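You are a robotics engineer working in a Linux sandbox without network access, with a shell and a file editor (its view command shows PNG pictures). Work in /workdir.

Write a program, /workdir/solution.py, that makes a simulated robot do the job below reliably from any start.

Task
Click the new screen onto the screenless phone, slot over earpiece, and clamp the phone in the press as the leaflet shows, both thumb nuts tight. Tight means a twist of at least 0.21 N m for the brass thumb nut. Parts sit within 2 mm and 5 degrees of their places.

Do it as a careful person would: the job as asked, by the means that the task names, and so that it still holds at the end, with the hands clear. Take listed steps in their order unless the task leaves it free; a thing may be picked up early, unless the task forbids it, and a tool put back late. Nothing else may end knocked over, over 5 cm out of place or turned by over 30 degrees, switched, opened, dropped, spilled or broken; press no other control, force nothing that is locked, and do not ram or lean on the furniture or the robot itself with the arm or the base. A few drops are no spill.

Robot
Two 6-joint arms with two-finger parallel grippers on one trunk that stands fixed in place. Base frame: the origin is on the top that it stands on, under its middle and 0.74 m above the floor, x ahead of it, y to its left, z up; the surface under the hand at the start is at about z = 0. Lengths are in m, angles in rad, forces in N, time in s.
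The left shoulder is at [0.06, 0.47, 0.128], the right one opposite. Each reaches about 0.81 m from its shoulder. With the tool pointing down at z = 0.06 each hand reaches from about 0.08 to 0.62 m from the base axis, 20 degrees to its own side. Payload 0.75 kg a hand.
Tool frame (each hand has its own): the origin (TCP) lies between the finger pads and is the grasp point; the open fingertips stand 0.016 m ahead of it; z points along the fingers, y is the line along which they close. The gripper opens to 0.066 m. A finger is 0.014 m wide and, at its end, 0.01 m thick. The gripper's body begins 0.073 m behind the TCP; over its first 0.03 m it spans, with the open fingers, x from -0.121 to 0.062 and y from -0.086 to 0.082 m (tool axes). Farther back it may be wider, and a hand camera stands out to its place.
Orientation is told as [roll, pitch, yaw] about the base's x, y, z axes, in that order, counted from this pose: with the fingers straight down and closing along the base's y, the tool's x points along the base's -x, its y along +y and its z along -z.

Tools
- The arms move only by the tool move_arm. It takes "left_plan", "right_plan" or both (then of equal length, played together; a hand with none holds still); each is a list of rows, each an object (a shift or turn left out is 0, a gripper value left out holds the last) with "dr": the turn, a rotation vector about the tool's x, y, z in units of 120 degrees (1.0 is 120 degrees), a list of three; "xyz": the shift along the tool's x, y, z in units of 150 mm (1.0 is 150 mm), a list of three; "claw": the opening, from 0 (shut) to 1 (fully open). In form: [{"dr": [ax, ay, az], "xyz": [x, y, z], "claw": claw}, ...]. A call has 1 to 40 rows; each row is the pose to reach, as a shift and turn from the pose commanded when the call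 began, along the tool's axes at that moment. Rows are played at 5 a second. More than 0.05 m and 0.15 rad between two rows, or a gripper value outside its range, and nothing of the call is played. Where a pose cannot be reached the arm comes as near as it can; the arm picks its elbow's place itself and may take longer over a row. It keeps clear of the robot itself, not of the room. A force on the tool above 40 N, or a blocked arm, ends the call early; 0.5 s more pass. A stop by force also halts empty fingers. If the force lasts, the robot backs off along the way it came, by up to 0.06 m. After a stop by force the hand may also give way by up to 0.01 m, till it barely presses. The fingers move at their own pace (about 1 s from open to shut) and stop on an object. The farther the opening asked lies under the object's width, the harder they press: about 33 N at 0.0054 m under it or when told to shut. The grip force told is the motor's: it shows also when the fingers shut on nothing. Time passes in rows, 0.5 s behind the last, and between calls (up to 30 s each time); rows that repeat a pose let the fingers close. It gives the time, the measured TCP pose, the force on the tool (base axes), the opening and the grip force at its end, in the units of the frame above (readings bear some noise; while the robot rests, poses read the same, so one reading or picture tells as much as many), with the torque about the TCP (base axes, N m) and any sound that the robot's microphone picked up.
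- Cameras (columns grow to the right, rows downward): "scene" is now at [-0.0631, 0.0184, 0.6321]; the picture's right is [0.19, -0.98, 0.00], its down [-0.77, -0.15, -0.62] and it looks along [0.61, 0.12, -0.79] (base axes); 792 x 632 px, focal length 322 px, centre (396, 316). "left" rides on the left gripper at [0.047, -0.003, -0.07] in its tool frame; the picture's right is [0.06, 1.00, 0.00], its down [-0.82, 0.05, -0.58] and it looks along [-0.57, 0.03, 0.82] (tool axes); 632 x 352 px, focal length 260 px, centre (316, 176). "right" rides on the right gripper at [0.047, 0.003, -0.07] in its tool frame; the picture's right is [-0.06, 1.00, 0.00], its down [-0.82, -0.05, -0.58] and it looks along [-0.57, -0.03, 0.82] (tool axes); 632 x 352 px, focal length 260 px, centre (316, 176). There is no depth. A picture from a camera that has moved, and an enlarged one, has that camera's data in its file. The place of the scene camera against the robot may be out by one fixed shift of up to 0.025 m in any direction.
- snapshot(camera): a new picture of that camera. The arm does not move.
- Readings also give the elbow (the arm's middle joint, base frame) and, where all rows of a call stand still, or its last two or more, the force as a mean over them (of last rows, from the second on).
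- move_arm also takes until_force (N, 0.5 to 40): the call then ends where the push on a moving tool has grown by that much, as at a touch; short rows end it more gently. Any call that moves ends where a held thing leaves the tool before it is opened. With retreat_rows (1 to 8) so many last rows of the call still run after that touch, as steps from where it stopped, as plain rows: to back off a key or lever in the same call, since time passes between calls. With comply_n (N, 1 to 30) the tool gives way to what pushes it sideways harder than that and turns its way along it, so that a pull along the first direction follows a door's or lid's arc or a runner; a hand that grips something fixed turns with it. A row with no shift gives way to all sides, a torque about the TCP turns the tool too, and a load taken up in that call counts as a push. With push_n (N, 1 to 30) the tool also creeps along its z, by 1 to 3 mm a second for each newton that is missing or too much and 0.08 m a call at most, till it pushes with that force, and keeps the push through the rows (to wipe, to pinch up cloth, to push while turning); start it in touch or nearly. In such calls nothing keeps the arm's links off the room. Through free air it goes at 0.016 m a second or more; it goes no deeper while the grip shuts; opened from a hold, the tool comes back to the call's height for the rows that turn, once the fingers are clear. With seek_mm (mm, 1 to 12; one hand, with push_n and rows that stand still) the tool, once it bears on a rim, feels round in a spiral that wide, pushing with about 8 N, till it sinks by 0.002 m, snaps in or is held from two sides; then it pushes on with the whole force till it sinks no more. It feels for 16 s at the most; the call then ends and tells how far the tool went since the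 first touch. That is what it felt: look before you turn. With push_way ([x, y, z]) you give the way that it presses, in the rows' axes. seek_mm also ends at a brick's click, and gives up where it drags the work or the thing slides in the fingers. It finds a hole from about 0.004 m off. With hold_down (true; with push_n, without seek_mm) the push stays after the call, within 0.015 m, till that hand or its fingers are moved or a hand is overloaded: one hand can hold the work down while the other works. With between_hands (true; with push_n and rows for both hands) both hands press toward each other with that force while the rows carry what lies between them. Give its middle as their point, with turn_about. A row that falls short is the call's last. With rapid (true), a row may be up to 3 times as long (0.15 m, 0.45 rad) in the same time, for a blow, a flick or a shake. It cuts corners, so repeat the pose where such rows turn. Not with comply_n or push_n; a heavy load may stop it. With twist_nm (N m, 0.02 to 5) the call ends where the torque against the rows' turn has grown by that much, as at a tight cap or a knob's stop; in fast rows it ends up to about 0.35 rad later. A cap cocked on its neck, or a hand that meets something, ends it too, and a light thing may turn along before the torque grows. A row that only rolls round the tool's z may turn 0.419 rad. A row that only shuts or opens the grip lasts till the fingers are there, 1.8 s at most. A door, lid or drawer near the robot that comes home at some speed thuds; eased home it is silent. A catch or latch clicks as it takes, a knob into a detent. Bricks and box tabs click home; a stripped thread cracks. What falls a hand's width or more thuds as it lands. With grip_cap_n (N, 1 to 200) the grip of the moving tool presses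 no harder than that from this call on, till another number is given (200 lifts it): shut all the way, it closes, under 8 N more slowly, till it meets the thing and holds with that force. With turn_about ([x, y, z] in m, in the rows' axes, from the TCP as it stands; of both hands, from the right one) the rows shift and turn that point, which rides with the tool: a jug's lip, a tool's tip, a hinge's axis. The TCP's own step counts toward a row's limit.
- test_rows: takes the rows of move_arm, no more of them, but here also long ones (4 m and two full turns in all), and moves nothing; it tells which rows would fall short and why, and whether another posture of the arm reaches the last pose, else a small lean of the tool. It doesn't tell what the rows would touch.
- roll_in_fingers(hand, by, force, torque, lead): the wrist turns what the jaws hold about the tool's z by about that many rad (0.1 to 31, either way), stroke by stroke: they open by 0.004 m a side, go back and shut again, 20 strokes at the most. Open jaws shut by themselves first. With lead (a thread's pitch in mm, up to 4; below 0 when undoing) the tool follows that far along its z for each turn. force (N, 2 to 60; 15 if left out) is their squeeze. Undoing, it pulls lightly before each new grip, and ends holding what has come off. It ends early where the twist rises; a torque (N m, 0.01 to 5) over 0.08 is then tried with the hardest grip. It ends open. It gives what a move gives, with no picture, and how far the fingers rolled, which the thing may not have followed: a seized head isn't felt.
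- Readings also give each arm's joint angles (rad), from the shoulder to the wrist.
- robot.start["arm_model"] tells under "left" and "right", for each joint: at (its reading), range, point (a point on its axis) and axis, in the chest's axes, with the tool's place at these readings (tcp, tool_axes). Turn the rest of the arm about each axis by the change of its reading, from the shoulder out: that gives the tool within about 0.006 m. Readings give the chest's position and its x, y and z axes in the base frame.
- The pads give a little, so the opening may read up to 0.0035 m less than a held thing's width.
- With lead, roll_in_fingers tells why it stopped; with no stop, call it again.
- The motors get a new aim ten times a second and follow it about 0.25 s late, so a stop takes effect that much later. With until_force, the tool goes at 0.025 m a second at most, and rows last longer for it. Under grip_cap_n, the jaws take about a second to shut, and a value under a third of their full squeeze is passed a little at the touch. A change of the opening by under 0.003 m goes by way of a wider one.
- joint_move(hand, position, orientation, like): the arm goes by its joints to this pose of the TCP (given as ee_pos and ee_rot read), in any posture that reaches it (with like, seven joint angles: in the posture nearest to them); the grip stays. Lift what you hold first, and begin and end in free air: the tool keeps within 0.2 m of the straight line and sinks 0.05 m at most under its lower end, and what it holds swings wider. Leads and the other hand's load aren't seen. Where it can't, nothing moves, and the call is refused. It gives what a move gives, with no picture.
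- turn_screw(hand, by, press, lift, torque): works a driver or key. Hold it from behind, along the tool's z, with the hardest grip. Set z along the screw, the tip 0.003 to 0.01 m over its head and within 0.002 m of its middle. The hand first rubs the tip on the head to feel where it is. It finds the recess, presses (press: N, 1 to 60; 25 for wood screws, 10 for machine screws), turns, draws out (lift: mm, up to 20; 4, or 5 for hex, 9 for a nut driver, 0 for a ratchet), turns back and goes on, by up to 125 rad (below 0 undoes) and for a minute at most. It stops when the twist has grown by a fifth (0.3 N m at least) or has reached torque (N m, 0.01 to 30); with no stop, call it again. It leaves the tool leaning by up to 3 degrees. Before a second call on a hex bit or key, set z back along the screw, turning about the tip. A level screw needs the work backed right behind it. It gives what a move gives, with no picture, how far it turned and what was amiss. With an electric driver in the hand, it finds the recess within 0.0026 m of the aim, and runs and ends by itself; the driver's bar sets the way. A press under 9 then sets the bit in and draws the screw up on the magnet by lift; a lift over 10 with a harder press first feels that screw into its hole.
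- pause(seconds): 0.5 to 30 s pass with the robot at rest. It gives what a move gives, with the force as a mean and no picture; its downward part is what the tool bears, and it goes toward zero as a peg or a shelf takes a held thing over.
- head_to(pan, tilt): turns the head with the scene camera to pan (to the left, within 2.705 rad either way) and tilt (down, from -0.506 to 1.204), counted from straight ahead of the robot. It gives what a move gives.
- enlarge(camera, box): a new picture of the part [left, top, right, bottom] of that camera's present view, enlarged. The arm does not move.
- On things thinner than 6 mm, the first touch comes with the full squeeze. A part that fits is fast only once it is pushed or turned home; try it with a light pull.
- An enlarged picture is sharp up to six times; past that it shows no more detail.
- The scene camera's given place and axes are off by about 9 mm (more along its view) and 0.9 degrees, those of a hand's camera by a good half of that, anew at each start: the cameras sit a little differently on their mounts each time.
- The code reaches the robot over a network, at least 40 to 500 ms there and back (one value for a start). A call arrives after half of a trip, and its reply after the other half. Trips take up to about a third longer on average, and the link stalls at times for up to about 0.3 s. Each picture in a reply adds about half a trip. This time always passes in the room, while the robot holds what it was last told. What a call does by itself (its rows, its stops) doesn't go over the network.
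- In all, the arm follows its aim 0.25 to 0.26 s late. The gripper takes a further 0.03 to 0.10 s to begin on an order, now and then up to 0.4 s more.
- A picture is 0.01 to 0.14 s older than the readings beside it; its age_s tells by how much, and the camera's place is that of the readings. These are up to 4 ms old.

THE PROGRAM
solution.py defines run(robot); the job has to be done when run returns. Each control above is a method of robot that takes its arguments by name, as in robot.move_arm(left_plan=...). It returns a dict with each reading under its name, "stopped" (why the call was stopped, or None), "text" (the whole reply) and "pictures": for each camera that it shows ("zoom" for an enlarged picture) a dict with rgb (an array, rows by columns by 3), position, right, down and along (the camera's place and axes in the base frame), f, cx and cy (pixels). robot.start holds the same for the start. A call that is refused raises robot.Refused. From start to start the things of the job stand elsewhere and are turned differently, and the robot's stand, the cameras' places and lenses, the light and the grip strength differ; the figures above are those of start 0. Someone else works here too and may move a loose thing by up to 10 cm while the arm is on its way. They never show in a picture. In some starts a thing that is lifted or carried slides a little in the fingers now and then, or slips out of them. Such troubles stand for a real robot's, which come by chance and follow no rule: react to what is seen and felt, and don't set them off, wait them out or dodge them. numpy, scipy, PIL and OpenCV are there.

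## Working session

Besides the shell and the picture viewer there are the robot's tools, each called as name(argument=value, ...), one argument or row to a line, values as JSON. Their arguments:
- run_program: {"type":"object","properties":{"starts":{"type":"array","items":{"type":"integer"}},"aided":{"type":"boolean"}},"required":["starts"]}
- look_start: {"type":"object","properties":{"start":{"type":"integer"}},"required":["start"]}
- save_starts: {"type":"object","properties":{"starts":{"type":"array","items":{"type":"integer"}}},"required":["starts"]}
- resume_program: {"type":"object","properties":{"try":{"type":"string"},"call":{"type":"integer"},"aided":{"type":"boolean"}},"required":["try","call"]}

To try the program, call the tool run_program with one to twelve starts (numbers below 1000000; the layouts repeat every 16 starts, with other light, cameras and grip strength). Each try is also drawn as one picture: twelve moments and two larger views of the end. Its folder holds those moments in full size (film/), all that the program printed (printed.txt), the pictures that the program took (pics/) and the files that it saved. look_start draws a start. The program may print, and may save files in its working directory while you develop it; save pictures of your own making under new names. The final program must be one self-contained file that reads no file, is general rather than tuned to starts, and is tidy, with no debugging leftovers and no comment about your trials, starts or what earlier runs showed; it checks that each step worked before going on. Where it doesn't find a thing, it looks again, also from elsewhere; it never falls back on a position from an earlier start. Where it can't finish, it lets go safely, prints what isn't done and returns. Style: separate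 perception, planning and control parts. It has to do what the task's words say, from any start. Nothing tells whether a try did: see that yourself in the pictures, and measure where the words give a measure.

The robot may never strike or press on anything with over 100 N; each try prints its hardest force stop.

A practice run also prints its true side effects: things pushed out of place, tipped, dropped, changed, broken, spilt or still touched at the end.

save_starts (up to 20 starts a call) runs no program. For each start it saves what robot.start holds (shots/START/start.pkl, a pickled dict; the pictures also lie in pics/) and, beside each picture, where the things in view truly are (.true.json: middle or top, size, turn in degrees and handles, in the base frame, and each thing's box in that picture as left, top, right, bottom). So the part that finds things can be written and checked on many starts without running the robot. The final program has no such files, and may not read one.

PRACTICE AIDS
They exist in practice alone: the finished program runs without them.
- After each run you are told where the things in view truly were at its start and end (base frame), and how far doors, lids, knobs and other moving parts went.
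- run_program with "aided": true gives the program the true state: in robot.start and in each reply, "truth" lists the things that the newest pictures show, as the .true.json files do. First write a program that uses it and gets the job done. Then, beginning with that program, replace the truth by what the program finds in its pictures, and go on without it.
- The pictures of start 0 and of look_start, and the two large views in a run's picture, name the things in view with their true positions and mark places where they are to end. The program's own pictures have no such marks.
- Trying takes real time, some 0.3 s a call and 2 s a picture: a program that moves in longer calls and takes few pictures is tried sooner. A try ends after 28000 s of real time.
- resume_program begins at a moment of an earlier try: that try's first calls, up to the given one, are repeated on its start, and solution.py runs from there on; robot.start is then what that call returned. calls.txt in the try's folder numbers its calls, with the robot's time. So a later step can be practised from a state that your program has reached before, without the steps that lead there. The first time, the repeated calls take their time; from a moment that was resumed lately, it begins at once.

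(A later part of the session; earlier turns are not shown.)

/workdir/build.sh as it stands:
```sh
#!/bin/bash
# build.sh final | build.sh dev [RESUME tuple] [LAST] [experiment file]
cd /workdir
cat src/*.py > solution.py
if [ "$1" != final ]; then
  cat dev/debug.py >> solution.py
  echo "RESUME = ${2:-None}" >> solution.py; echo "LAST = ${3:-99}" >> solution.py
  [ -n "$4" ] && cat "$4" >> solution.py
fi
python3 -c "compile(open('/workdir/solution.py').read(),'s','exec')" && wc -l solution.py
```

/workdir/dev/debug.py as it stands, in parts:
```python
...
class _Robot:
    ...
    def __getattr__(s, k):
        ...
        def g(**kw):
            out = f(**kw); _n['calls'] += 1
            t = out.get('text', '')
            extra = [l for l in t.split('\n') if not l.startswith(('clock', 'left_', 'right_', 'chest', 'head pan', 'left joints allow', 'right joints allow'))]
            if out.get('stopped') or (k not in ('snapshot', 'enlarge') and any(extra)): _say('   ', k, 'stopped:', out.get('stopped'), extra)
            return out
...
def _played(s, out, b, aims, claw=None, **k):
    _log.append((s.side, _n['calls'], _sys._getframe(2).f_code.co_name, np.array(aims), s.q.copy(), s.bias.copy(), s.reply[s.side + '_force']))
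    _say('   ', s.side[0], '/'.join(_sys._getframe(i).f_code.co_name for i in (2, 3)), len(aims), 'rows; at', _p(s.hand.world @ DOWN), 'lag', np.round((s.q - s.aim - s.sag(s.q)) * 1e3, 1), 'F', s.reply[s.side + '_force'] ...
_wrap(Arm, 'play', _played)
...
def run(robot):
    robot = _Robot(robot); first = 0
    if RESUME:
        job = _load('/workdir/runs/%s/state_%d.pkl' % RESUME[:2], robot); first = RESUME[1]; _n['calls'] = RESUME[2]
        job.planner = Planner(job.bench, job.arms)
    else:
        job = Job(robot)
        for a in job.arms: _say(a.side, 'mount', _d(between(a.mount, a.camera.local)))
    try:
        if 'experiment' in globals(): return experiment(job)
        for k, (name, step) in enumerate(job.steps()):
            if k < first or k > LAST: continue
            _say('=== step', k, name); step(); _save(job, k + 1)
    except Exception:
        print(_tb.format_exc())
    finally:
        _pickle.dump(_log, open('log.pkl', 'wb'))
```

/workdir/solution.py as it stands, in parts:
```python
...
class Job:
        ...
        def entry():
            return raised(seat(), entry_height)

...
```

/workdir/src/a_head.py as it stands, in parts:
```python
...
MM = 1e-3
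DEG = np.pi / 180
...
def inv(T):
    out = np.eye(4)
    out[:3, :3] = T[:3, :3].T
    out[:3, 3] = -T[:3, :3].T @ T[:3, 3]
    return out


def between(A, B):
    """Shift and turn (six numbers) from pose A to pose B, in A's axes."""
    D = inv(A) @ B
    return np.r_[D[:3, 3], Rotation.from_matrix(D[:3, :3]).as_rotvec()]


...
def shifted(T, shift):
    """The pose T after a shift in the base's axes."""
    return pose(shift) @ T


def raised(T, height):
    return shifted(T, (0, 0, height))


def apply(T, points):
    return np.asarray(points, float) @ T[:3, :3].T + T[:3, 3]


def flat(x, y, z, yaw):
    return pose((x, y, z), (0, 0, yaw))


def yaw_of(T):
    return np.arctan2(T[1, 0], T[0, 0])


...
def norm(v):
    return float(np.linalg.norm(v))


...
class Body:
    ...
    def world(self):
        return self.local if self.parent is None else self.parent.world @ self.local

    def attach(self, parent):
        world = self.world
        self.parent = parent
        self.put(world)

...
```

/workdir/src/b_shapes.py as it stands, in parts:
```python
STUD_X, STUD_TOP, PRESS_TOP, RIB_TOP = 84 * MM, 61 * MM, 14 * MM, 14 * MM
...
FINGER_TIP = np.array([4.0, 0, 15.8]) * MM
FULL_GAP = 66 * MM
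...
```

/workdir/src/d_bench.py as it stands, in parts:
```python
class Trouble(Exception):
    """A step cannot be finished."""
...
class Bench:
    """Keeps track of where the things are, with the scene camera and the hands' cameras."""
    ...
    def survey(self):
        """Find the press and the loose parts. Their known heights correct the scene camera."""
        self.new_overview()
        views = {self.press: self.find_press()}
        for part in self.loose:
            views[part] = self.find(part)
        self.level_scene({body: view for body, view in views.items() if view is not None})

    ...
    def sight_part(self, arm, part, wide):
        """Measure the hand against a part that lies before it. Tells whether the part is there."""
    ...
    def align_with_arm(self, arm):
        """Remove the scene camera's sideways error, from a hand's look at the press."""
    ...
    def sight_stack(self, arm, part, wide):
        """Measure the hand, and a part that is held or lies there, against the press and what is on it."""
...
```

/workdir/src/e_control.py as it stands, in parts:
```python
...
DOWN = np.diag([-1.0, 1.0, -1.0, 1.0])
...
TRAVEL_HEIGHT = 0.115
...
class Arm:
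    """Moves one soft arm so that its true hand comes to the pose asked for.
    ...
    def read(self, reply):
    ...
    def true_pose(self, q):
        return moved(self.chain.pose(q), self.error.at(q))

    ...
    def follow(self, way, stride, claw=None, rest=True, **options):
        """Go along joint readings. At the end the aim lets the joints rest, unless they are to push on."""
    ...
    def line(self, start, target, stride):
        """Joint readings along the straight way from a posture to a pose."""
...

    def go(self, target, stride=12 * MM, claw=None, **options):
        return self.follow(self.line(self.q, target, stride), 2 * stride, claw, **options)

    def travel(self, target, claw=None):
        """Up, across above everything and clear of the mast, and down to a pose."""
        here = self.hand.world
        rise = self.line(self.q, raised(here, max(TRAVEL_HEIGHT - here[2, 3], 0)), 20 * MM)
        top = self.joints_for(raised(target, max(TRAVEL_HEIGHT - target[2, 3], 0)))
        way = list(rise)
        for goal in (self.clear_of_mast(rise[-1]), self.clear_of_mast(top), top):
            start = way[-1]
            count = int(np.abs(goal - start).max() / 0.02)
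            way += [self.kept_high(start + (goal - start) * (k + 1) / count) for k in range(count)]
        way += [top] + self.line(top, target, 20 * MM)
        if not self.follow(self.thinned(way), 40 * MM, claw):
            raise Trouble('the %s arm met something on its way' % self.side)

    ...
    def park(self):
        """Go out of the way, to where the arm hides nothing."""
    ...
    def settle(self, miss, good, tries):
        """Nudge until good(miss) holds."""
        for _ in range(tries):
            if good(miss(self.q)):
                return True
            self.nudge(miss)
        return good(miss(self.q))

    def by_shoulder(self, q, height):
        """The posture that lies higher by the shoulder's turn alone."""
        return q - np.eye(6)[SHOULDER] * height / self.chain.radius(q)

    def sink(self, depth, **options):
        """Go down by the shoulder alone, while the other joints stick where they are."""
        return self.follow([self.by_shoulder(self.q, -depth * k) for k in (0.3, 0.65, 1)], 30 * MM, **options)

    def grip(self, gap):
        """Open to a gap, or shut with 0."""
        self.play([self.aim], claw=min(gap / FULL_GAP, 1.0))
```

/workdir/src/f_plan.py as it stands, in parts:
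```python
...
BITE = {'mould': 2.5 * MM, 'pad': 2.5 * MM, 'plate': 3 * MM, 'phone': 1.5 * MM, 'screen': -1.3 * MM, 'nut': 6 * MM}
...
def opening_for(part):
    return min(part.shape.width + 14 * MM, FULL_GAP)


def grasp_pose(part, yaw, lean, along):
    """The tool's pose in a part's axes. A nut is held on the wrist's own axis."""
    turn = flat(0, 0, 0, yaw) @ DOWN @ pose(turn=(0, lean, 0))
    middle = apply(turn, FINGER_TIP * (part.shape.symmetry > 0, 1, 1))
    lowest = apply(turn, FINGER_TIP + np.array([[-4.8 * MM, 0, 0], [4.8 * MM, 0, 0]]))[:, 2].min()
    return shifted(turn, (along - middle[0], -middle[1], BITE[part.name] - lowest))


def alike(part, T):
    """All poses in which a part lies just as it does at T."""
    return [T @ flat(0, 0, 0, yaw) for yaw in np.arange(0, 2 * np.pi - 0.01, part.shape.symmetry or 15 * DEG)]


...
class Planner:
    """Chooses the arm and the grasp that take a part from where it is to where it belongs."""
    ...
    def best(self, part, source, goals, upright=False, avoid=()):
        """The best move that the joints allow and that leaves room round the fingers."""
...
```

```bash
cd /workdir; cat > src/g_job.py <<'EOF'
def level_over(body, height):
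    """A level pose over a body, at a height above the table."""
    return flat(*body.world[:2, 3], height, yaw_of(body.world))


class Job:
    """The steps of the leaflet."""

    def __init__(self, robot):
        self.robot = robot
        self.arms = [Arm(robot, side) for side in ('left', 'right')]
        self.bench = Bench(robot, self.arms)
        self.planner = Planner(self.bench, self.arms)

    def make_room_for(self, arm):
        for other in self.arms:
            if other is not arm:
                other.park()

    def get_ready(self):
        bench = self.bench
        for arm in self.arms:
            arm.park()
        bench.survey()
        arm = self.arms[0]
        x, y = bench.press.world[:2, 3]
        arm.travel(flat(x, y + 0.13, 0.16, -np.pi / 2) @ DOWN)
        if not bench.align_with_arm(arm):
            raise Trouble('the hand camera does not find the press')

    # ----- picking up -----

    def pick(self, part, move):
        arm, bench = move.arm, self.bench
        part.local = move.source
        self.make_room_for(arm)
        over = part.shape.top - BITE[part.name] + 7 * MM
        along = 0.3 if part.shape.symmetry else 1.0

        def target(height):
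            return part.world @ raised(move.grasp, height)

        def bring_to(height, sideways, upward):
            def miss(q):
                T = inv(part.world) @ arm.true_pose(q)
                shift = apply(T, FINGER_TIP) - apply(raised(move.grasp, height), FINGER_TIP)
                return np.r_[shift * (along, 1, sideways / upward), 0.04 * between(move.grasp, T)[3:]]
            return arm.settle(miss, lambda m: np.abs(m).max() < sideways, 5)

        arm.travel(raised(target(0), 60 * MM), claw=opening_for(part) / FULL_GAP)
        if not bench.sight_part(arm, part, wide=True):
            return False
        arm.go(target(over))
        if not bench.sight_part(arm, part, wide=False):
            return False
        bring_to(over, 1.3 * MM, 4 * MM)
        arm.go(target(0), stride=5 * MM)
        bring_to(0, 1.3 * MM, 1 * MM)
        arm.grip(0)
        if not self.holds(arm, part):
            return False
        part.attach(arm.hand)
        return True

    @staticmethod
    def holds(arm, part):
        return -5 * MM < arm.gap - part.shape.width < 2 * MM

    # ----- putting in place -----

    def line_up(self, arm, part, entry, height, tolerance):
        """Hold the part a little above its entry, so that sinking by the shoulder brings it there."""
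        ends = np.array([[-0.42, 0, 0], [0.42, 0, 0]]) * part.shape.length

        def miss(q):
            held = arm.true_pose(q) @ part.local
            above = held[2, 3] - entry()[2, 3]
            off = apply(arm.true_pose(arm.by_shoulder(q, -above)) @ part.local, ends) - apply(entry(), ends)
            return np.r_[off[:, :2].ravel(), 0.3 * (above - height), 0.03 * held[:2, 2]]

        def within(limit):
            return lambda m: max(norm(m[:2]), norm(m[2:4]), *np.abs(m[4:])) < limit

        for _ in range(4):
            arm.settle(miss, within(tolerance), 7)
            if not self.bench.sight_stack(arm, part, wide=False):
                return False
            if within(1.25 * tolerance)(miss(arm.q)):
                return True
        return within(2 * tolerance)(miss(arm.q))

    def bring_over(self, arm, part, entry, tolerance):
        """Carry a part to the press and line it up. The first look is from beside, where it hides little."""
        clear = max(STUD_TOP + 8 * MM - entry()[2, 3], 0)
        arm.travel(shifted(entry(), (45 * MM, 0, clear + 7 * MM)) @ inv(part.local))
        if not self.holds(arm, part) or not self.bench.sight_stack(arm, part, wide=True):
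            return False
        arm.go(raised(entry(), clear) @ inv(part.local), raised(entry(), 4 * MM) @ inv(part.local))
        return self.line_up(arm, part, entry, 3.5 * MM, tolerance)

    def let_go(self, arm, part):
        part.attach(None)
        arm.grip(arm.gap + 7 * MM)
        arm.go(raised(arm.hand.world, 35 * MM))

    def place(self, arm, part, seat, entry_height):
        bench = self.bench
        if not self.bring_over(arm, part, lambda: raised(seat(), entry_height), 0.6 * MM):
            return False
        arm.sink(min(part.world[2, 3] - seat()[2, 3] + 0.5 * MM, 10 * MM))
        if entry_height > 10 * MM:
            bench.sight_stack(arm, part, wide=False)
            arm.go(raised(seat(), -0.5 * MM) @ inv(part.local), stride=6 * MM)
        self.let_go(arm, part)
        return bench.sight_stack(arm, part, wide=False)

    def install(self, part, seat, entry_height):
        goals = alike(part, seat())
        move = self.planner.best(part, part.world, goals, upright=part.name == 'nut')
        if not self.pick(part, move):
            raise Trouble('pick')
        turn = inv(seat()) @ move.goal
        if not self.place(move.arm, part, lambda: seat() @ turn, entry_height):
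            raise Trouble('place')
        self.bench.stack.append(part)
        return move

    def hang_on_studs(self, part, height):
        self.install(part, lambda: level_over(self.bench.press, height), STUD_TOP - height)

    def fit_mould(self):
        self.hang_on_studs(self.bench.mould, PRESS_TOP)

    def fit_phone(self):
        mould = self.bench.mould
        turn = flat(0, 0, 0, 0 if np.sin(yaw_of(mould.world)) < 0 else np.pi)
        self.install(self.bench.phone, lambda: level_over(mould, 22 * MM) @ turn, 4 * MM)

    def fit_screen(self):
        self.install(self.bench.screen, lambda: level_over(self.bench.phone, 30 * MM), 0 * MM)

    def fit_pad(self):
        self.hang_on_studs(self.bench.pad, 29.5 * MM)

    def fit_plate(self):
        self.hang_on_studs(self.bench.plate, 37.5 * MM)

    def steps(self):
        return [('look at the bench', self.get_ready), ('put the mould on the studs', self.fit_mould),
                ('lay the phone in the mould', self.fit_phone), ('click the screen on', self.fit_screen),
                ('lay the pad on', self.fit_pad), ('lay the plate on', self.fit_plate)]


def run(robot):
    job = Job(robot)
    for name, step in job.steps():
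        step()
EOF
python3 - <<'EOF'
s=open('/workdir/src/e_control.py').read()
old=s[s.index("    def go(self"):s.index("    def travel(self")]
new='''    def go(self, *targets, stride=14 * MM, **options):
        """Go straight to each pose in turn."""
        way = [self.q]
        for target in targets:
            way += self.line(way[-1], target, stride)
        return self.follow(way[1:], 30 * MM, **options)

'''
s=s.replace(old,new)
s=s.replace("        rise = self.line(self.q, raised(here, max(TRAVEL_HEIGHT - here[2, 3], 0)), 20 * MM)\n","        rise = self.line(self.q, raised(here, max(TRAVEL_HEIGHT - here[2, 3], 0)), 10 * MM)\n")
open('/workdir/src/e_control.py','w').write(s)
s=open('/workdir/dev/debug.py').read()
s=s.replace("for i in (2, 3))","for i in (2, 3, 4) if _sys._getframe(i).f_code.co_name not in ('g', 'follow'))")
s=s.replace("'right joints allow'))]","'right joints allow', 'stops so far'))]")
s=s.replace("        if 'experiment' in globals(): return experiment(job)\n","        if 'experiment' in globals(): first = experiment(job)\n        if first is None: return\n")
open('/workdir/dev/debug.py','w').write(s)
EOF
cat > dev/exp4.py <<'EOF'
def experiment(job):
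    b=job.bench; arm=job.arms[1]; robot=job.robot
    arm.grip(0)
    G=shifted(grasp_pose(b.screen,np.pi,-20*DEG,0),(0,0,1.3*MM+2*MM))
    arm.go(raised(b.screen.world@G,4*MM))
    arm.sink(10*MM,rest=False)
    arm.go(raised(b.screen.world@G,25*MM)); arm.grip(0.066)
    b.sight_stack(arm,b.screen,wide=False)
    return 4
EOF
./build.sh dev "('010_start0',4,121)" 99 dev/exp4.py
```

```text
1587 solution.py
```

resume_program(
  try="010_start0",
  call=121,
)

```text
start 0: the program ran to its end; ended at 315 s after 66 calls; force stops 0; side effects: none; picture: runs/014_start0/film.png
truly, at the start (base frame, m): green phone mould middle [0.169, 0.252, 0.014], turned -137.0 degrees; screenless pink phone middle [0.165, -0.232, 0.018], turned -93.0 degrees; black press pad middle [0.329, 0.379, 0.018], turned -95.0 degrees; red pressure plate middle [0.411, 0.371, 0.019], turned -95.0 degrees; new white screen middle [0.251, -0.236, 0.015], turned -93.0 degrees; brass thumb nut middle [0.141, 0.04, 0.008], turned 117.0 degrees; brass thumb nut middle [0.447, -0.216, 0.008], turned 65.0 degrees; grey press mat middle [0.327, 0.379, 0.007], turned -95.0 degrees; grey screen mat middle [0.242, -0.258, 0.007], turned -93.0 degrees; screen press leaflet middle [0.639, 0.113, 0.133], turned -84.0 degrees
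truly, at the end (base frame, m): green phone mould middle [0.32, 0.06, 0.02], turned -90.0 degrees; screenless pink phone middle [0.32, 0.059, 0.026], turned -90.0 degrees; black press pad middle [0.32, 0.059, 0.034], turned -90.0 degrees; red pressure plate middle [0.32, 0.06, 0.043], turned -90.0 degrees; new white screen middle [0.32, 0.059, 0.029], turned -90.0 degrees; brass thumb nut middle [0.141, 0.04, 0.008], turned 117.0 degrees; brass thumb nut middle [0.447, -0.216, 0.008], turned 65.0 degrees; grey screen mat middle [0.242, -0.258, 0.007], turned -93.0 degrees; screen press leaflet middle [0.639, 0.113, 0.133], turned -84.0 degrees; grey press mat middle [0.327, 0.379, 0.007], turned -95.0 degrees
 at (318.6 51.9 82.0 | -0.1 -0.0 -90.0) lag [-0.8  5.1 -2.4  4.6  1.8  0. ] F [2.1, -2.8, -3.0] gap 53.8
[176  138s]     l nudge 3 rows; at (319.2 51.4 83.8 | 0.2 -0.4 -90.0) lag [-0.1 -0.9  1.3  2.  -4.5  0.2] F [0.5, -0.6, -3.2] gap 53.8
[177  139s]     l nudge 3 rows; at (318.7 52.0 84.1 | 0.0 -0.1 -90.0) lag [ 0.1  0.6 -1.7  0.3  2.2 -0.1] F [-0.8, 0.6, -3.7] gap 53.8
[179  142s] stack plate True {'wide': False} hand moved (0.44 0.07 -0.09 | -0.05 0.12 -0.03) err (0.58 1.33 0.27 | 0.73 1.10 -1.69)
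[179  142s]        c.press:0.73/15 c.plate:1.00/72 f.press:0.97/112 f.mould:0.99/64 f.phone:0.05/22 f.screen:0.95/20 f.pad:1.00/64 f.plate:1.00/112
[179  142s]        part moved (0.05 0.05 -0.10 | -0.53 -0.03 -0.02) in press (-0.2 0.0 64.5 | -0.7 0.1 -180.0) in hand (-3.8 0.1 -19.3 | -0.8 0.2 0.0)
[179  142s]        scene-only shift (base) [-0.61 -0.1   0.81] rot [-0.01  0.23  0.14]
[180  145s]     l sink 5 rows; at (318.2 52.8 75.7 | -0.4 0.7 -90.0) lag [ 0.1 -3.9  1.4  1.  -3.  -0.3] F [0.2, 0.3, -3.8] gap 53.8
[182  148s] stack plate True {'wide': False} hand moved (0.09 0.14 -0.11 | 0.01 0.08 0.04) err (0.67 1.46 0.11 | 0.74 1.18 -1.65)
[182  148s]        c.press:1.00/20 c.plate:0.97/72 f.press:0.93/112 f.mould:0.99/64 f.phone:0.05/22 f.screen:0.90/20 f.pad:1.00/60 f.plate:1.00/110
[182  148s]        part moved (0.07 0.00 0.02 | -0.00 -0.06 0.02) in press (0.5 0.6 56.2 | -1.2 0.8 180.0) in hand (-3.7 0.1 -19.3 | -0.8 0.1 0.1)
[182  148s]        scene-only shift (base) [-0.63 -0.15  0.91] rot [0.   0.28 0.18]
[183  152s]     l go 6 rows; at (319.3 52.9 57.0 | 0.8 -0.1 -90.0) lag [-1.   0.9 -3.8 -1.   3.7  0.3] F [-0.8, 0.7, -0.2] gap 53.8
[184  153s]     l grip/let_go 1 rows; at (318.9 52.6 57.1 | 0.7 -0.2 -90.0) lag [-0.8  0.1 -3.1  1.   2.7 -0.2] F [1.0, -0.8, -0.6] gap 60.5
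[185  155s]     l go 5 rows; at (319.3 51.9 96.3 | 0.8 -0.6 -89.9) lag [-1.  -5.6 -4.9  2.4  3.6 -1.3] F [1.2, -0.5, 0.3] gap 60.5
[187  158s] stack plate True {'wide': False} hand moved (-0.15 0.04 -0.13 | -0.14 -0.17 0.13) err (0.52 1.55 0.08 | 0.60 1.02 -1.51)
[187  158s]        c.press:0.75/64 c.plate:1.00/66 f.press:0.92/161 f.mould:0.96/65 f.phone:0.05/21 f.screen:0.86/21 f.pad:0.90/56 f.plate:0.94/121
[187  158s]        part moved (-0.15 -0.13 -0.35 | -0.98 -0.24 -0.11) in press (0.3 -0.6 37.0 | -0.9 -0.2 179.9) in hand (-5.7 -0.9 -59.1 | -1.9 0.6 0.1)
[187  159s]        scene-only shift (base) [-0.45 -0.04  0.66] rot [0.12 0.41 0.28]
[187  159s] === saved state 6 at call 187
```

```bash
cd /workdir; cut -c1-200 runs/014_start*/printed.txt
```

```text
[122    3s]     r grip/experiment 1 rows; at (320.4 56.2 83.3 | -0.2 -20.4 89.8) lag [ 0.3 13.8  3.8 -2.8 -8.3  3.3] F [-0.2, 0.5, -1.6] gap 0.0
[123    5s]     r go 6 rows; at (319.0 54.7 52.1 | 0.1 -20.3 89.8) lag [ 0.8  0.7  0.4 -0.2  0.4  6. ] F [0.2, -1.2, 0.0] gap 0.0
[124    7s]     move_arm stopped: None ['heard: snap']
[124    7s]     r sink 5 rows; at (320.0 54.7 46.5 | 0.1 -20.2 89.3) lag [ -0.7 -26.3   5.   -0.9 -12.9   6. ] F [-3.2, -5.0, 6.1] gap 0.0
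[125    9s]     r go 5 rows; at (320.9 56.3 73.1 | -0.3 -20.7 89.8) lag [-0.   2.5 -1.4 -1.6 -9.5  5.9] F [0.8, 2.4, 0.2] gap 0.0
[126   10s]     r grip/experiment 1 rows; at (320.7 56.4 73.3 | -0.2 -20.7 89.7) lag [-0.   2.7 -2.4 -0.4 -8.1  7.3] F [-0.1, 1.9, -0.2] gap 66.2
[128   14s] stack screen True {'wide': False} hand moved (-0.04 -0.04 -0.53 | 0.01 0.09 -0.09) err (7.83 -1.73 -0.33 | -0.64 1.49 -3.66)
[128   14s]        c.press:0.92/103 c.mould:0.95/44 c.phone:0.97/40 c.screen:0.98/99 f.press:0.95/229 f.mould:0.97/145 f.phone:0.83/42 f.screen:0.94/98
[128   14s]        part moved (0.46 -0.54 -1.17 | 0.03 -0.02 -0.07) in press (-0.4 -0.1 27.3 | 0.1 0.3 -180.0) in hand (-16.4 1.9 -43.2 | -0.2 -20.3 -179.6)
[128   14s]        scene-only shift (base) [-0.95 -0.22  1.59] rot [ 0.13 -0.13 -0.03]
[128   14s] === step 4 lay the pad on
[128   14s] plan pad (np.float64(0.56), 'left', 'grasp', '(4.0 0.0 18.3 | 0.0 0.0 0.0)', 'goal', '(318.8 56.5 29.5 | 0.0 0.0 -90.0)')
[129   20s]     r travel 28 rows; at (299.3 -469.9 220.0 | 0.1 -0.3 -0.2) lag [-1.4 -5.8  4.4  2.4 -3.7  2.3] F [-1.4, 0.2, -0.1] gap 66.2
[131   26s]     l travel 20 rows; at (330.4 372.3 94.9 | -0.0 0.5 -95.2) lag [-2.  -1.  -7.8 -4.3  1.7 -1.8] F [-0.6, 1.0, -0.7] gap 66.2
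[132   28s] part pad True {'wide': True} hand moved (-0.85 0.50 0.17 | 0.45 0.56 -0.17) err (-2.20 -0.49 -0.24 | 1.49 0.90 -1.77)
[132   28s]        c.pad:0.99/74
[132   28s]        tip in part [-0.41  2.56 64.69]
[133   30s]     l go 6 rows; at (330.4 371.3 46.4 | -0.1 0.4 -95.2) lag [-0.3  0.8 -6.6 -2.5 -0.4  0.6] F [0.5, -1.2, -0.8] gap 66.2
[134   31s] part pad True {'wide': False} hand moved (1.14 -0.35 -0.18 | 0.12 -0.17 -0.03) err (-1.06 -1.10 -0.41 | 1.56 0.62 -1.75)
[134   31s]        c.pad:0.99/74
[134   31s]        tip in part [-0.94  2.26 16.49]
[135   32s]     l nudge 3 rows; at (328.5 372.0 45.4 | -0.9 0.5 -95.1) lag [-0.5  0.8 -1.4 -2.   1.   1.4] F [-1.5, 0.4, -1.1] gap 66.2
[136   34s]     l go 5 rows; at (329.7 371.4 33.8 | -0.2 0.2 -95.1) lag [-2.  -0.9 -4.3  2.  -0.9 -2.7] F [0.3, -0.1, -1.1] gap 66.2
[137   35s]     l nudge 3 rows; at (328.5 372.3 33.0 | -0.6 0.4 -95.0) lag [-0.1 -1.4 -0.1 -2.8 -1.3  2.7] F [-0.7, -0.7, 0.0] gap 66.2
[138   37s]     l grip/pick 1 rows; at (328.6 371.9 33.1 | -0.6 0.3 -95.0) lag [-0.2 -1.  -0.7 -0.2 -1.   0.9] F [-1.0, 0.1, 0.7] gap 54.6
[139   43s]     l travel 18 rows; at (364.8 52.2 96.1 | -0.0 -0.1 -89.9) lag [ 0.7 -0.5 -3.5 -1.3  1.9  0.2] F [0.2, -0.7, -0.2] gap 54.6
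[141   50s] stack pad True {'wide': True} hand moved (0.55 0.04 -0.02 | -0.21 -0.34 0.10) err (0.24 0.76 0.47 | 0.60 0.78 -1.66)
[141   50s]        c.press:0.80/59 c.mould:0.94/9 c.phone:1.00/11 c.screen:0.78/26 c.pad:1.00/68 f.press:0.90/242 f.mould:0.97/163 f.phone:0.81/64 f.screen:0.99/156 f.pad:0.98/124
[141   50s]        part moved (0.06 0.82 0.07 | -0.47 0.10 -0.01) in press (-0.0 -46.2 77.1 | -0.1 -0.4 179.8) in hand (-3.8 0.1 -18.8 | -0.3 0.1 -0.1)
[141   50s]        scene-only shift (base) [ 0.26  0.05 -0.42] rot [0.01 0.22 0.15]
[142   55s]     l go 7 rows; at (318.9 53.9 81.0 | 0.2 0.2 -90.0) lag [-1.2  4.5  2.2 -1.2  0.5 -3. ] F [-0.3, 1.6, -2.0] gap 54.6
[143   57s]     l nudge 3 rows; at (319.3 52.0 82.2 | 0.4 -0.4 -89.9) lag [ 0.3  1.8  0.3 -1.4 -3.5  1.6] F [0.5, -1.3, -1.7] gap 54.6
[144   58s]     l nudge 3 rows; at (319.2 52.2 82.5 | 0.3 -0.4 -89.9) lag [-0.7  1.7 -0.5  1.8 -1.2 -1.2] F [-1.7, 0.8, -1.3] gap 54.6
[146   62s] stack pad True {'wide': False} hand moved (0.54 0.19 -0.20 | -0.03 0.15 -0.10) err (0.51 1.16 0.28 | 0.49 1.10 -1.73)
[146   62s]        c.press:0.93/15 c.pad:1.00/68 f.press:0.95/119 f.mould:0.96/102 f.phone:0.43/30 f.screen:0.94/72 f.pad:0.97/109
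[146   62s]        part moved (-0.02 0.05 -0.07 | -0.04 -0.09 0.01) in press (0.1 -0.7 63.6 | -0.1 -0.3 -179.9) in hand (-3.8 0.1 -18.8 | -0.4 0.0 -0.1)
[146   63s]        scene-only shift (base) [-0.24 -0.03  0.27] rot [0.02 0.13 0.06]
[147   65s]     l nudge 3 rows; at (319.4 52.7 83.2 | 0.3 -0.2 -89.8) lag [ 0.1 -0.2 -1.4 -3.1  1.6  2.7] F [-1.9, 2.2, -2.2] gap 54.6
[148   67s]     l nudge 3 rows; at (317.9 51.8 83.4 | -0.0 -0.5 -90.2) lag [ 0.7 -1.2  1.4  4.6 -1.6 -5.9] F [1.2, -1.2, -1.0] gap 54.6
[149   69s]     l nudge 3 rows; at (319.1 52.3 83.5 | 0.3 -0.3 -89.8) lag [ 0.1  1.  -2.  -0.8  1.6  2.3] F [1.4, -0.5, -0.4] gap 54.6
[151   73s] stack pad True {'wide': False} hand moved (0.04 0.13 -0.13 | 0.06 -0.04 -0.06) err (0.54 1.29 0.15 | 0.55 1.06 -1.79)
[151   73s]        c.press:0.88/16 c.pad:1.00/69 f.press:0.94/120 f.mould:0.94/103 f.phone:0.43/30 f.screen:0.94/73 f.pad:0.98/109
[151   73s]        part moved (0.13 -0.02 -0.06 | 0.01 -0.01 0.02) in press (-0.5 -0.5 64.5 | -0.1 -0.4 -179.8) in hand (-3.7 0.1 -18.9 | -0.4 0.0 -0.1)
[151   73s]        scene-only shift (base) [-0.1  -0.04  0.05] rot [0.06 0.16 0.09]
[152   76s]     l sink 5 rows; at (318.8 52.9 74.9 | -0.3 0.6 -89.7) lag [ 0.2 -1.3 -2.  -0.4  1.7  0.2] F [-1.9, 0.9, -1.8] gap 54.6
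[154   79s] stack pad True {'wide': False} hand moved (0.03 -0.02 0.11 | -0.04 -0.01 -0.01) err (0.58 1.25 0.21 | 0.51 1.05 -1.79)
[154   79s]        c.press:1.00/15 c.pad:1.00/69 f.press:0.95/119 f.mould:0.98/85 f.phone:0.36/28 f.screen:0.98/66 f.pad:0.98/110
[154   79s]        part moved (-0.03 -0.00 -0.02 | -0.01 0.01 0.02) in press (0.5 0.1 55.6 | -0.6 0.6 -179.8) in hand (-3.7 0.1 -18.9 | -0.4 0.1 -0.1)
[154   80s]        scene-only shift (base) [-0.25 -0.06  0.32] rot [-0.    0.15  0.08]
[155   83s]     l go 7 rows; at (319.7 52.1 58.0 | 0.7 -0.6 -89.7) lag [ -1.5 -15.7  -8.6   0.9  13.    1.2] F [-3.6, 6.4, 7.5] gap 54.6
[156   84s]     l grip/let_go 1 rows; at (320.6 50.9 57.1 | 0.8 -0.9 -89.7) lag [ -2.  -12.7 -10.6   1.4   7.5   0.6] F [-0.1, 0.1, 1.5] gap 61.9
[157   86s]     l go 6 rows; at (321.1 49.7 93.0 | 0.8 -1.0 -89.7) lag [-0.1  2.1 -6.9  1.3  2.7  0. ] F [-1.1, 1.4, -1.3] gap 61.9
[159   92s] stack pad True {'wide': False} hand moved (-0.66 -0.02 0.43 | 0.06 -0.20 0.12) err (-0.08 1.28 0.76 | 0.56 0.85 -1.68)
[159   92s]        c.press:0.90/80 c.mould:1.00/11 c.phone:0.33/15 c.pad:0.91/67 f.press:0.90/206 f.mould:0.99/64 f.phone:0.05/22 f.screen:0.95/20 f.pad:0.97/119
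[159   92s]        part moved (-0.25 -0.75 -9.39 | -0.64 0.73 -0.43) in press (-0.7 -0.5 29.3 | -0.3 0.1 179.7) in hand (-8.0 -2.5 -62.8 | -1.1 1.3 -0.4)
[159   92s]        scene-only shift (base) [-0.12  0.01  0.22] rot [0.15 0.1  0.07]
[159   92s] === saved state 5 at call 159
[159   92s] === step 5 lay the plate on
[159   92s] plan plate (np.float64(0.58), 'left', 'grasp', '(4.0 0.0 18.8 | 0.0 0.0 0.0)', 'goal', '(318.8 56.5 37.5 | 0.0 0.0 -90.0)')
[160   98s]     l travel 16 rows; at (411.2 363.7 94.4 | -0.4 0.4 -94.9) lag [ 1.7 -2.6 -4.5 -0.6  0.6  4.5] F [1.0, -0.4, -0.8] gap 65.7
[161  100s] part plate True {'wide': True} hand moved (0.50 0.71 -0.48 | 0.35 0.38 -0.35) err (-1.11 -0.22 -0.57 | 1.62 0.85 -2.03)
[161  100s]        c.plate:0.97/73
[161  100s]        tip in part [-0.25  1.16 65.65]
[162  103s]     l go 6 rows; at (411.2 364.1 47.5 | -0.5 0.2 -94.9) lag [-1.  -2.  -2.3  2.3 -0.8  0. ] F [-0.6, 0.3, -0.6] gap 65.7
[163  104s] part plate True {'wide': False} hand moved (0.19 -0.36 0.25 | 0.13 0.20 -0.04) err (-0.95 -0.89 -0.20 | 1.72 0.96 -2.00)
[163  104s]        c.plate:0.95/74
[163  104s]        tip in part [ 0.03  0.79 18.05]
[164  106s]     l go 6 rows; at (411.1 363.7 33.3 | -0.3 0.3 -95.1) lag [ 1.7 -2.5 -0.8 -0.7 -4.2  0.9] F [0.6, -0.3, -1.0] gap 65.7
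[165  107s]     l nudge 3 rows; at (410.0 364.8 33.2 | -0.6 0.6 -95.0) lag [ 0.2 -0.3 -2.9 -2.8  4.9  3.4] F [-2.0, -0.6, -2.0] gap 65.7
[166  109s]     l grip/pick 1 rows; at (410.5 364.5 33.3 | -0.5 0.5 -94.8) lag [-0.2 -0.2 -2.9 -0.2  3.   4.1] F [0.2, -0.3, -0.9] gap 53.8
[167  115s]     l travel 18 rows; at (364.5 53.4 96.6 | 0.2 0.2 -89.9) lag [-1.4 -2.   0.8  0.3  2.5 -4.7] F [-3.6, 3.9, -4.0] gap 53.8
[169  121s] stack plate True {'wide': True} hand moved (0.21 0.47 -0.30 | 0.58 0.05 -0.01) err (0.41 1.28 0.23 | 1.18 0.93 -1.70)
[169  121s]        c.press:0.93/47 c.pad:0.80/25 c.plate:0.96/70 f.press:0.88/218 f.mould:1.00/64 f.phone:0.10/21 f.screen:1.00/20 f.pad:0.98/134 f.plate:1.00/121
[169  121s]        part moved (0.14 0.62 0.58 | -0.00 0.35 0.29) in press (1.1 -46.0 77.4 | -0.6 0.4 -179.9) in hand (-3.8 0.0 -19.2 | -0.3 0.2 0.1)
[169  121s]        scene-only shift (base) [-0.38  0.08  0.4 ] rot [0.08 0.06 0.06]
[170  127s]     l go 7 rows; at (318.0 53.0 77.7 | -0.3 0.3 -90.1) lag [-0.1 13.3  0.3  2.5 -0.5 -1.6] F [-1.0, 0.5, -3.5] gap 53.8
[171  130s]     l nudge 3 rows; at (319.6 51.8 78.0 | 0.2 0.0 -90.1) lag [ 0.3 12.1 -1.2 -2.  -5.1  0.5] F [2.0, -2.6, -4.4] gap 53.8
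[172  131s]     l nudge 3 rows; at (318.8 52.5 79.1 | -0.1 0.2 -90.1) lag [-0.6 10.  -1.1  3.2  0.5 -1.6] F [1.7, -3.3, -3.1] gap 53.8
[173  133s]     l nudge 3 rows; at (318.6 52.4 80.0 | 0.0 -0.0 -90.0) lag [ 0.5  5.9  2.5 -0.1 -2.5  2.5] F [-0.7, -0.6, -3.8] gap 53.8
[174  135s]     l nudge 3 rows; at (318.6 51.4 81.0 | 0.0 -0.1 -90.1) lag [ 0.6  8.2 -4.8  1.2  2.4 -0.7] F [1.6, -3.1, -3.4] gap 53.8
[175  136s]     l nudge 3 rows; at (318.6 51.9 82.0 | -0.1 -0.0 -90.0) lag [-0.8  5.1 -2.4  4.6  1.8  0. ] F [2.1, -2.8, -3.0] gap 53.8
[176  138s]     l nudge 3 rows; at (319.2 51.4 83.8 | 0.2 -0.4 -90.0) lag [-0.1 -0.9  1.3  2.  -4.5  0.2] F [0.5, -0.6, -3.2] gap 53.8
[177  139s]     l nudge 3 rows; at (318.7 52.0 84.1 | 0.0 -0.1 -90.0) lag [ 0.1  0.6 -1.7  0.3  2.2 -0.1] F [-0.8, 0.6, -3.7] gap 53.8
[179  142s] stack plate True {'wide': False} hand moved (0.44 0.07 -0.09 | -0.05 0.12 -0.03) err (0.58 1.33 0.27 | 0.73 1.10 -1.69)
[179  142s]        c.press:0.73/15 c.plate:1.00/72 f.press:0.97/112 f.mould:0.99/64 f.phone:0.05/22 f.screen:0.95/20 f.pad:1.00/64 f.plate:1.00/112
[179  142s]        part moved (0.05 0.05 -0.10 | -0.53 -0.03 -0.02) in press (-0.2 0.0 64.5 | -0.7 0.1 -180.0) in hand (-3.8 0.1 -19.3 | -0.8 0.2 0.0)
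[179  142s]        scene-only shift (base) [-0.61 -0.1   0.81] rot [-0.01  0.23  0.14]
[180  145s]     l sink 5 rows; at (318.2 52.8 75.7 | -0.4 0.7 -90.0) lag [ 0.1 -3.9  1.4  1.  -3.  -0.3] F [0.2, 0.3, -3.8] gap 53.8
[182  148s] stack plate True {'wide': False} hand moved (0.09 0.14 -0.11 | 0.01 0.08 0.04) err (0.67 1.46 0.11 | 0.74 1.18 -1.65)
[182  148s]        c.press:1.00/20 c.plate:0.97/72 f.press:0.93/112 f.mould:0.99/64 f.phone:0.05/22 f.screen:0.90/20 f.pad:1.00/60 f.plate:1.00/110
[182  148s]        part moved (0.07 0.00 0.02 | -0.00 -0.06 0.02) in press (0.5 0.6 56.2 | -1.2 0.8 180.0) in hand (-3.7 0.1 -19.3 | -0.8 0.1 0.1)
[182  148s]        scene-only shift (base) [-0.63 -0.15  0.91] rot [0.   0.28 0.18]
[183  152s]     l go 6 rows; at (319.3 52.9 57.0 | 0.8 -0.1 -90.0) lag [-1.   0.9 -3.8 -1.   3.7  0.3] F [-0.8, 0.7, -0.2] gap 53.8
[184  153s]     l grip/let_go 1 rows; at (318.9 52.6 57.1 | 0.7 -0.2 -90.0) lag [-0.8  0.1 -3.1  1.   2.7 -0.2] F [1.0, -0.8, -0.6] gap 60.5
[185  155s]     l go 5 rows; at (319.3 51.9 96.3 | 0.8 -0.6 -89.9) lag [-1.  -5.6 -4.9  2.4  3.6 -1.3] F [1.2, -0.5, 0.3] gap 60.5
[187  158s] stack plate True {'wide': False} hand moved (-0.15 0.04 -0.13 | -0.14 -0.17 0.13) err (0.52 1.55 0.08 | 0.60 1.02 -1.51)
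[187  158s]        c.press:0.75/64 c.plate:1.00/66 f.press:0.92/161 f.mould:0.96/65 f.phone:0.05/21 f.screen:0.86/21 f.pad:0.90/56 f.plate:0.94/121
[187  158s]        part moved (-0.15 -0.13 -0.35 | -0.98 -0.24 -0.11) in press (0.3 -0.6 37.0 | -0.9 -0.2 179.9) in hand (-5.7 -0.9 -59.1 | -1.9 0.6 0.1)
[187  159s]        scene-only shift (base) [-0.45 -0.04  0.66] rot [0.12 0.41 0.28]
[187  159s] === saved state 6 at call 187
```

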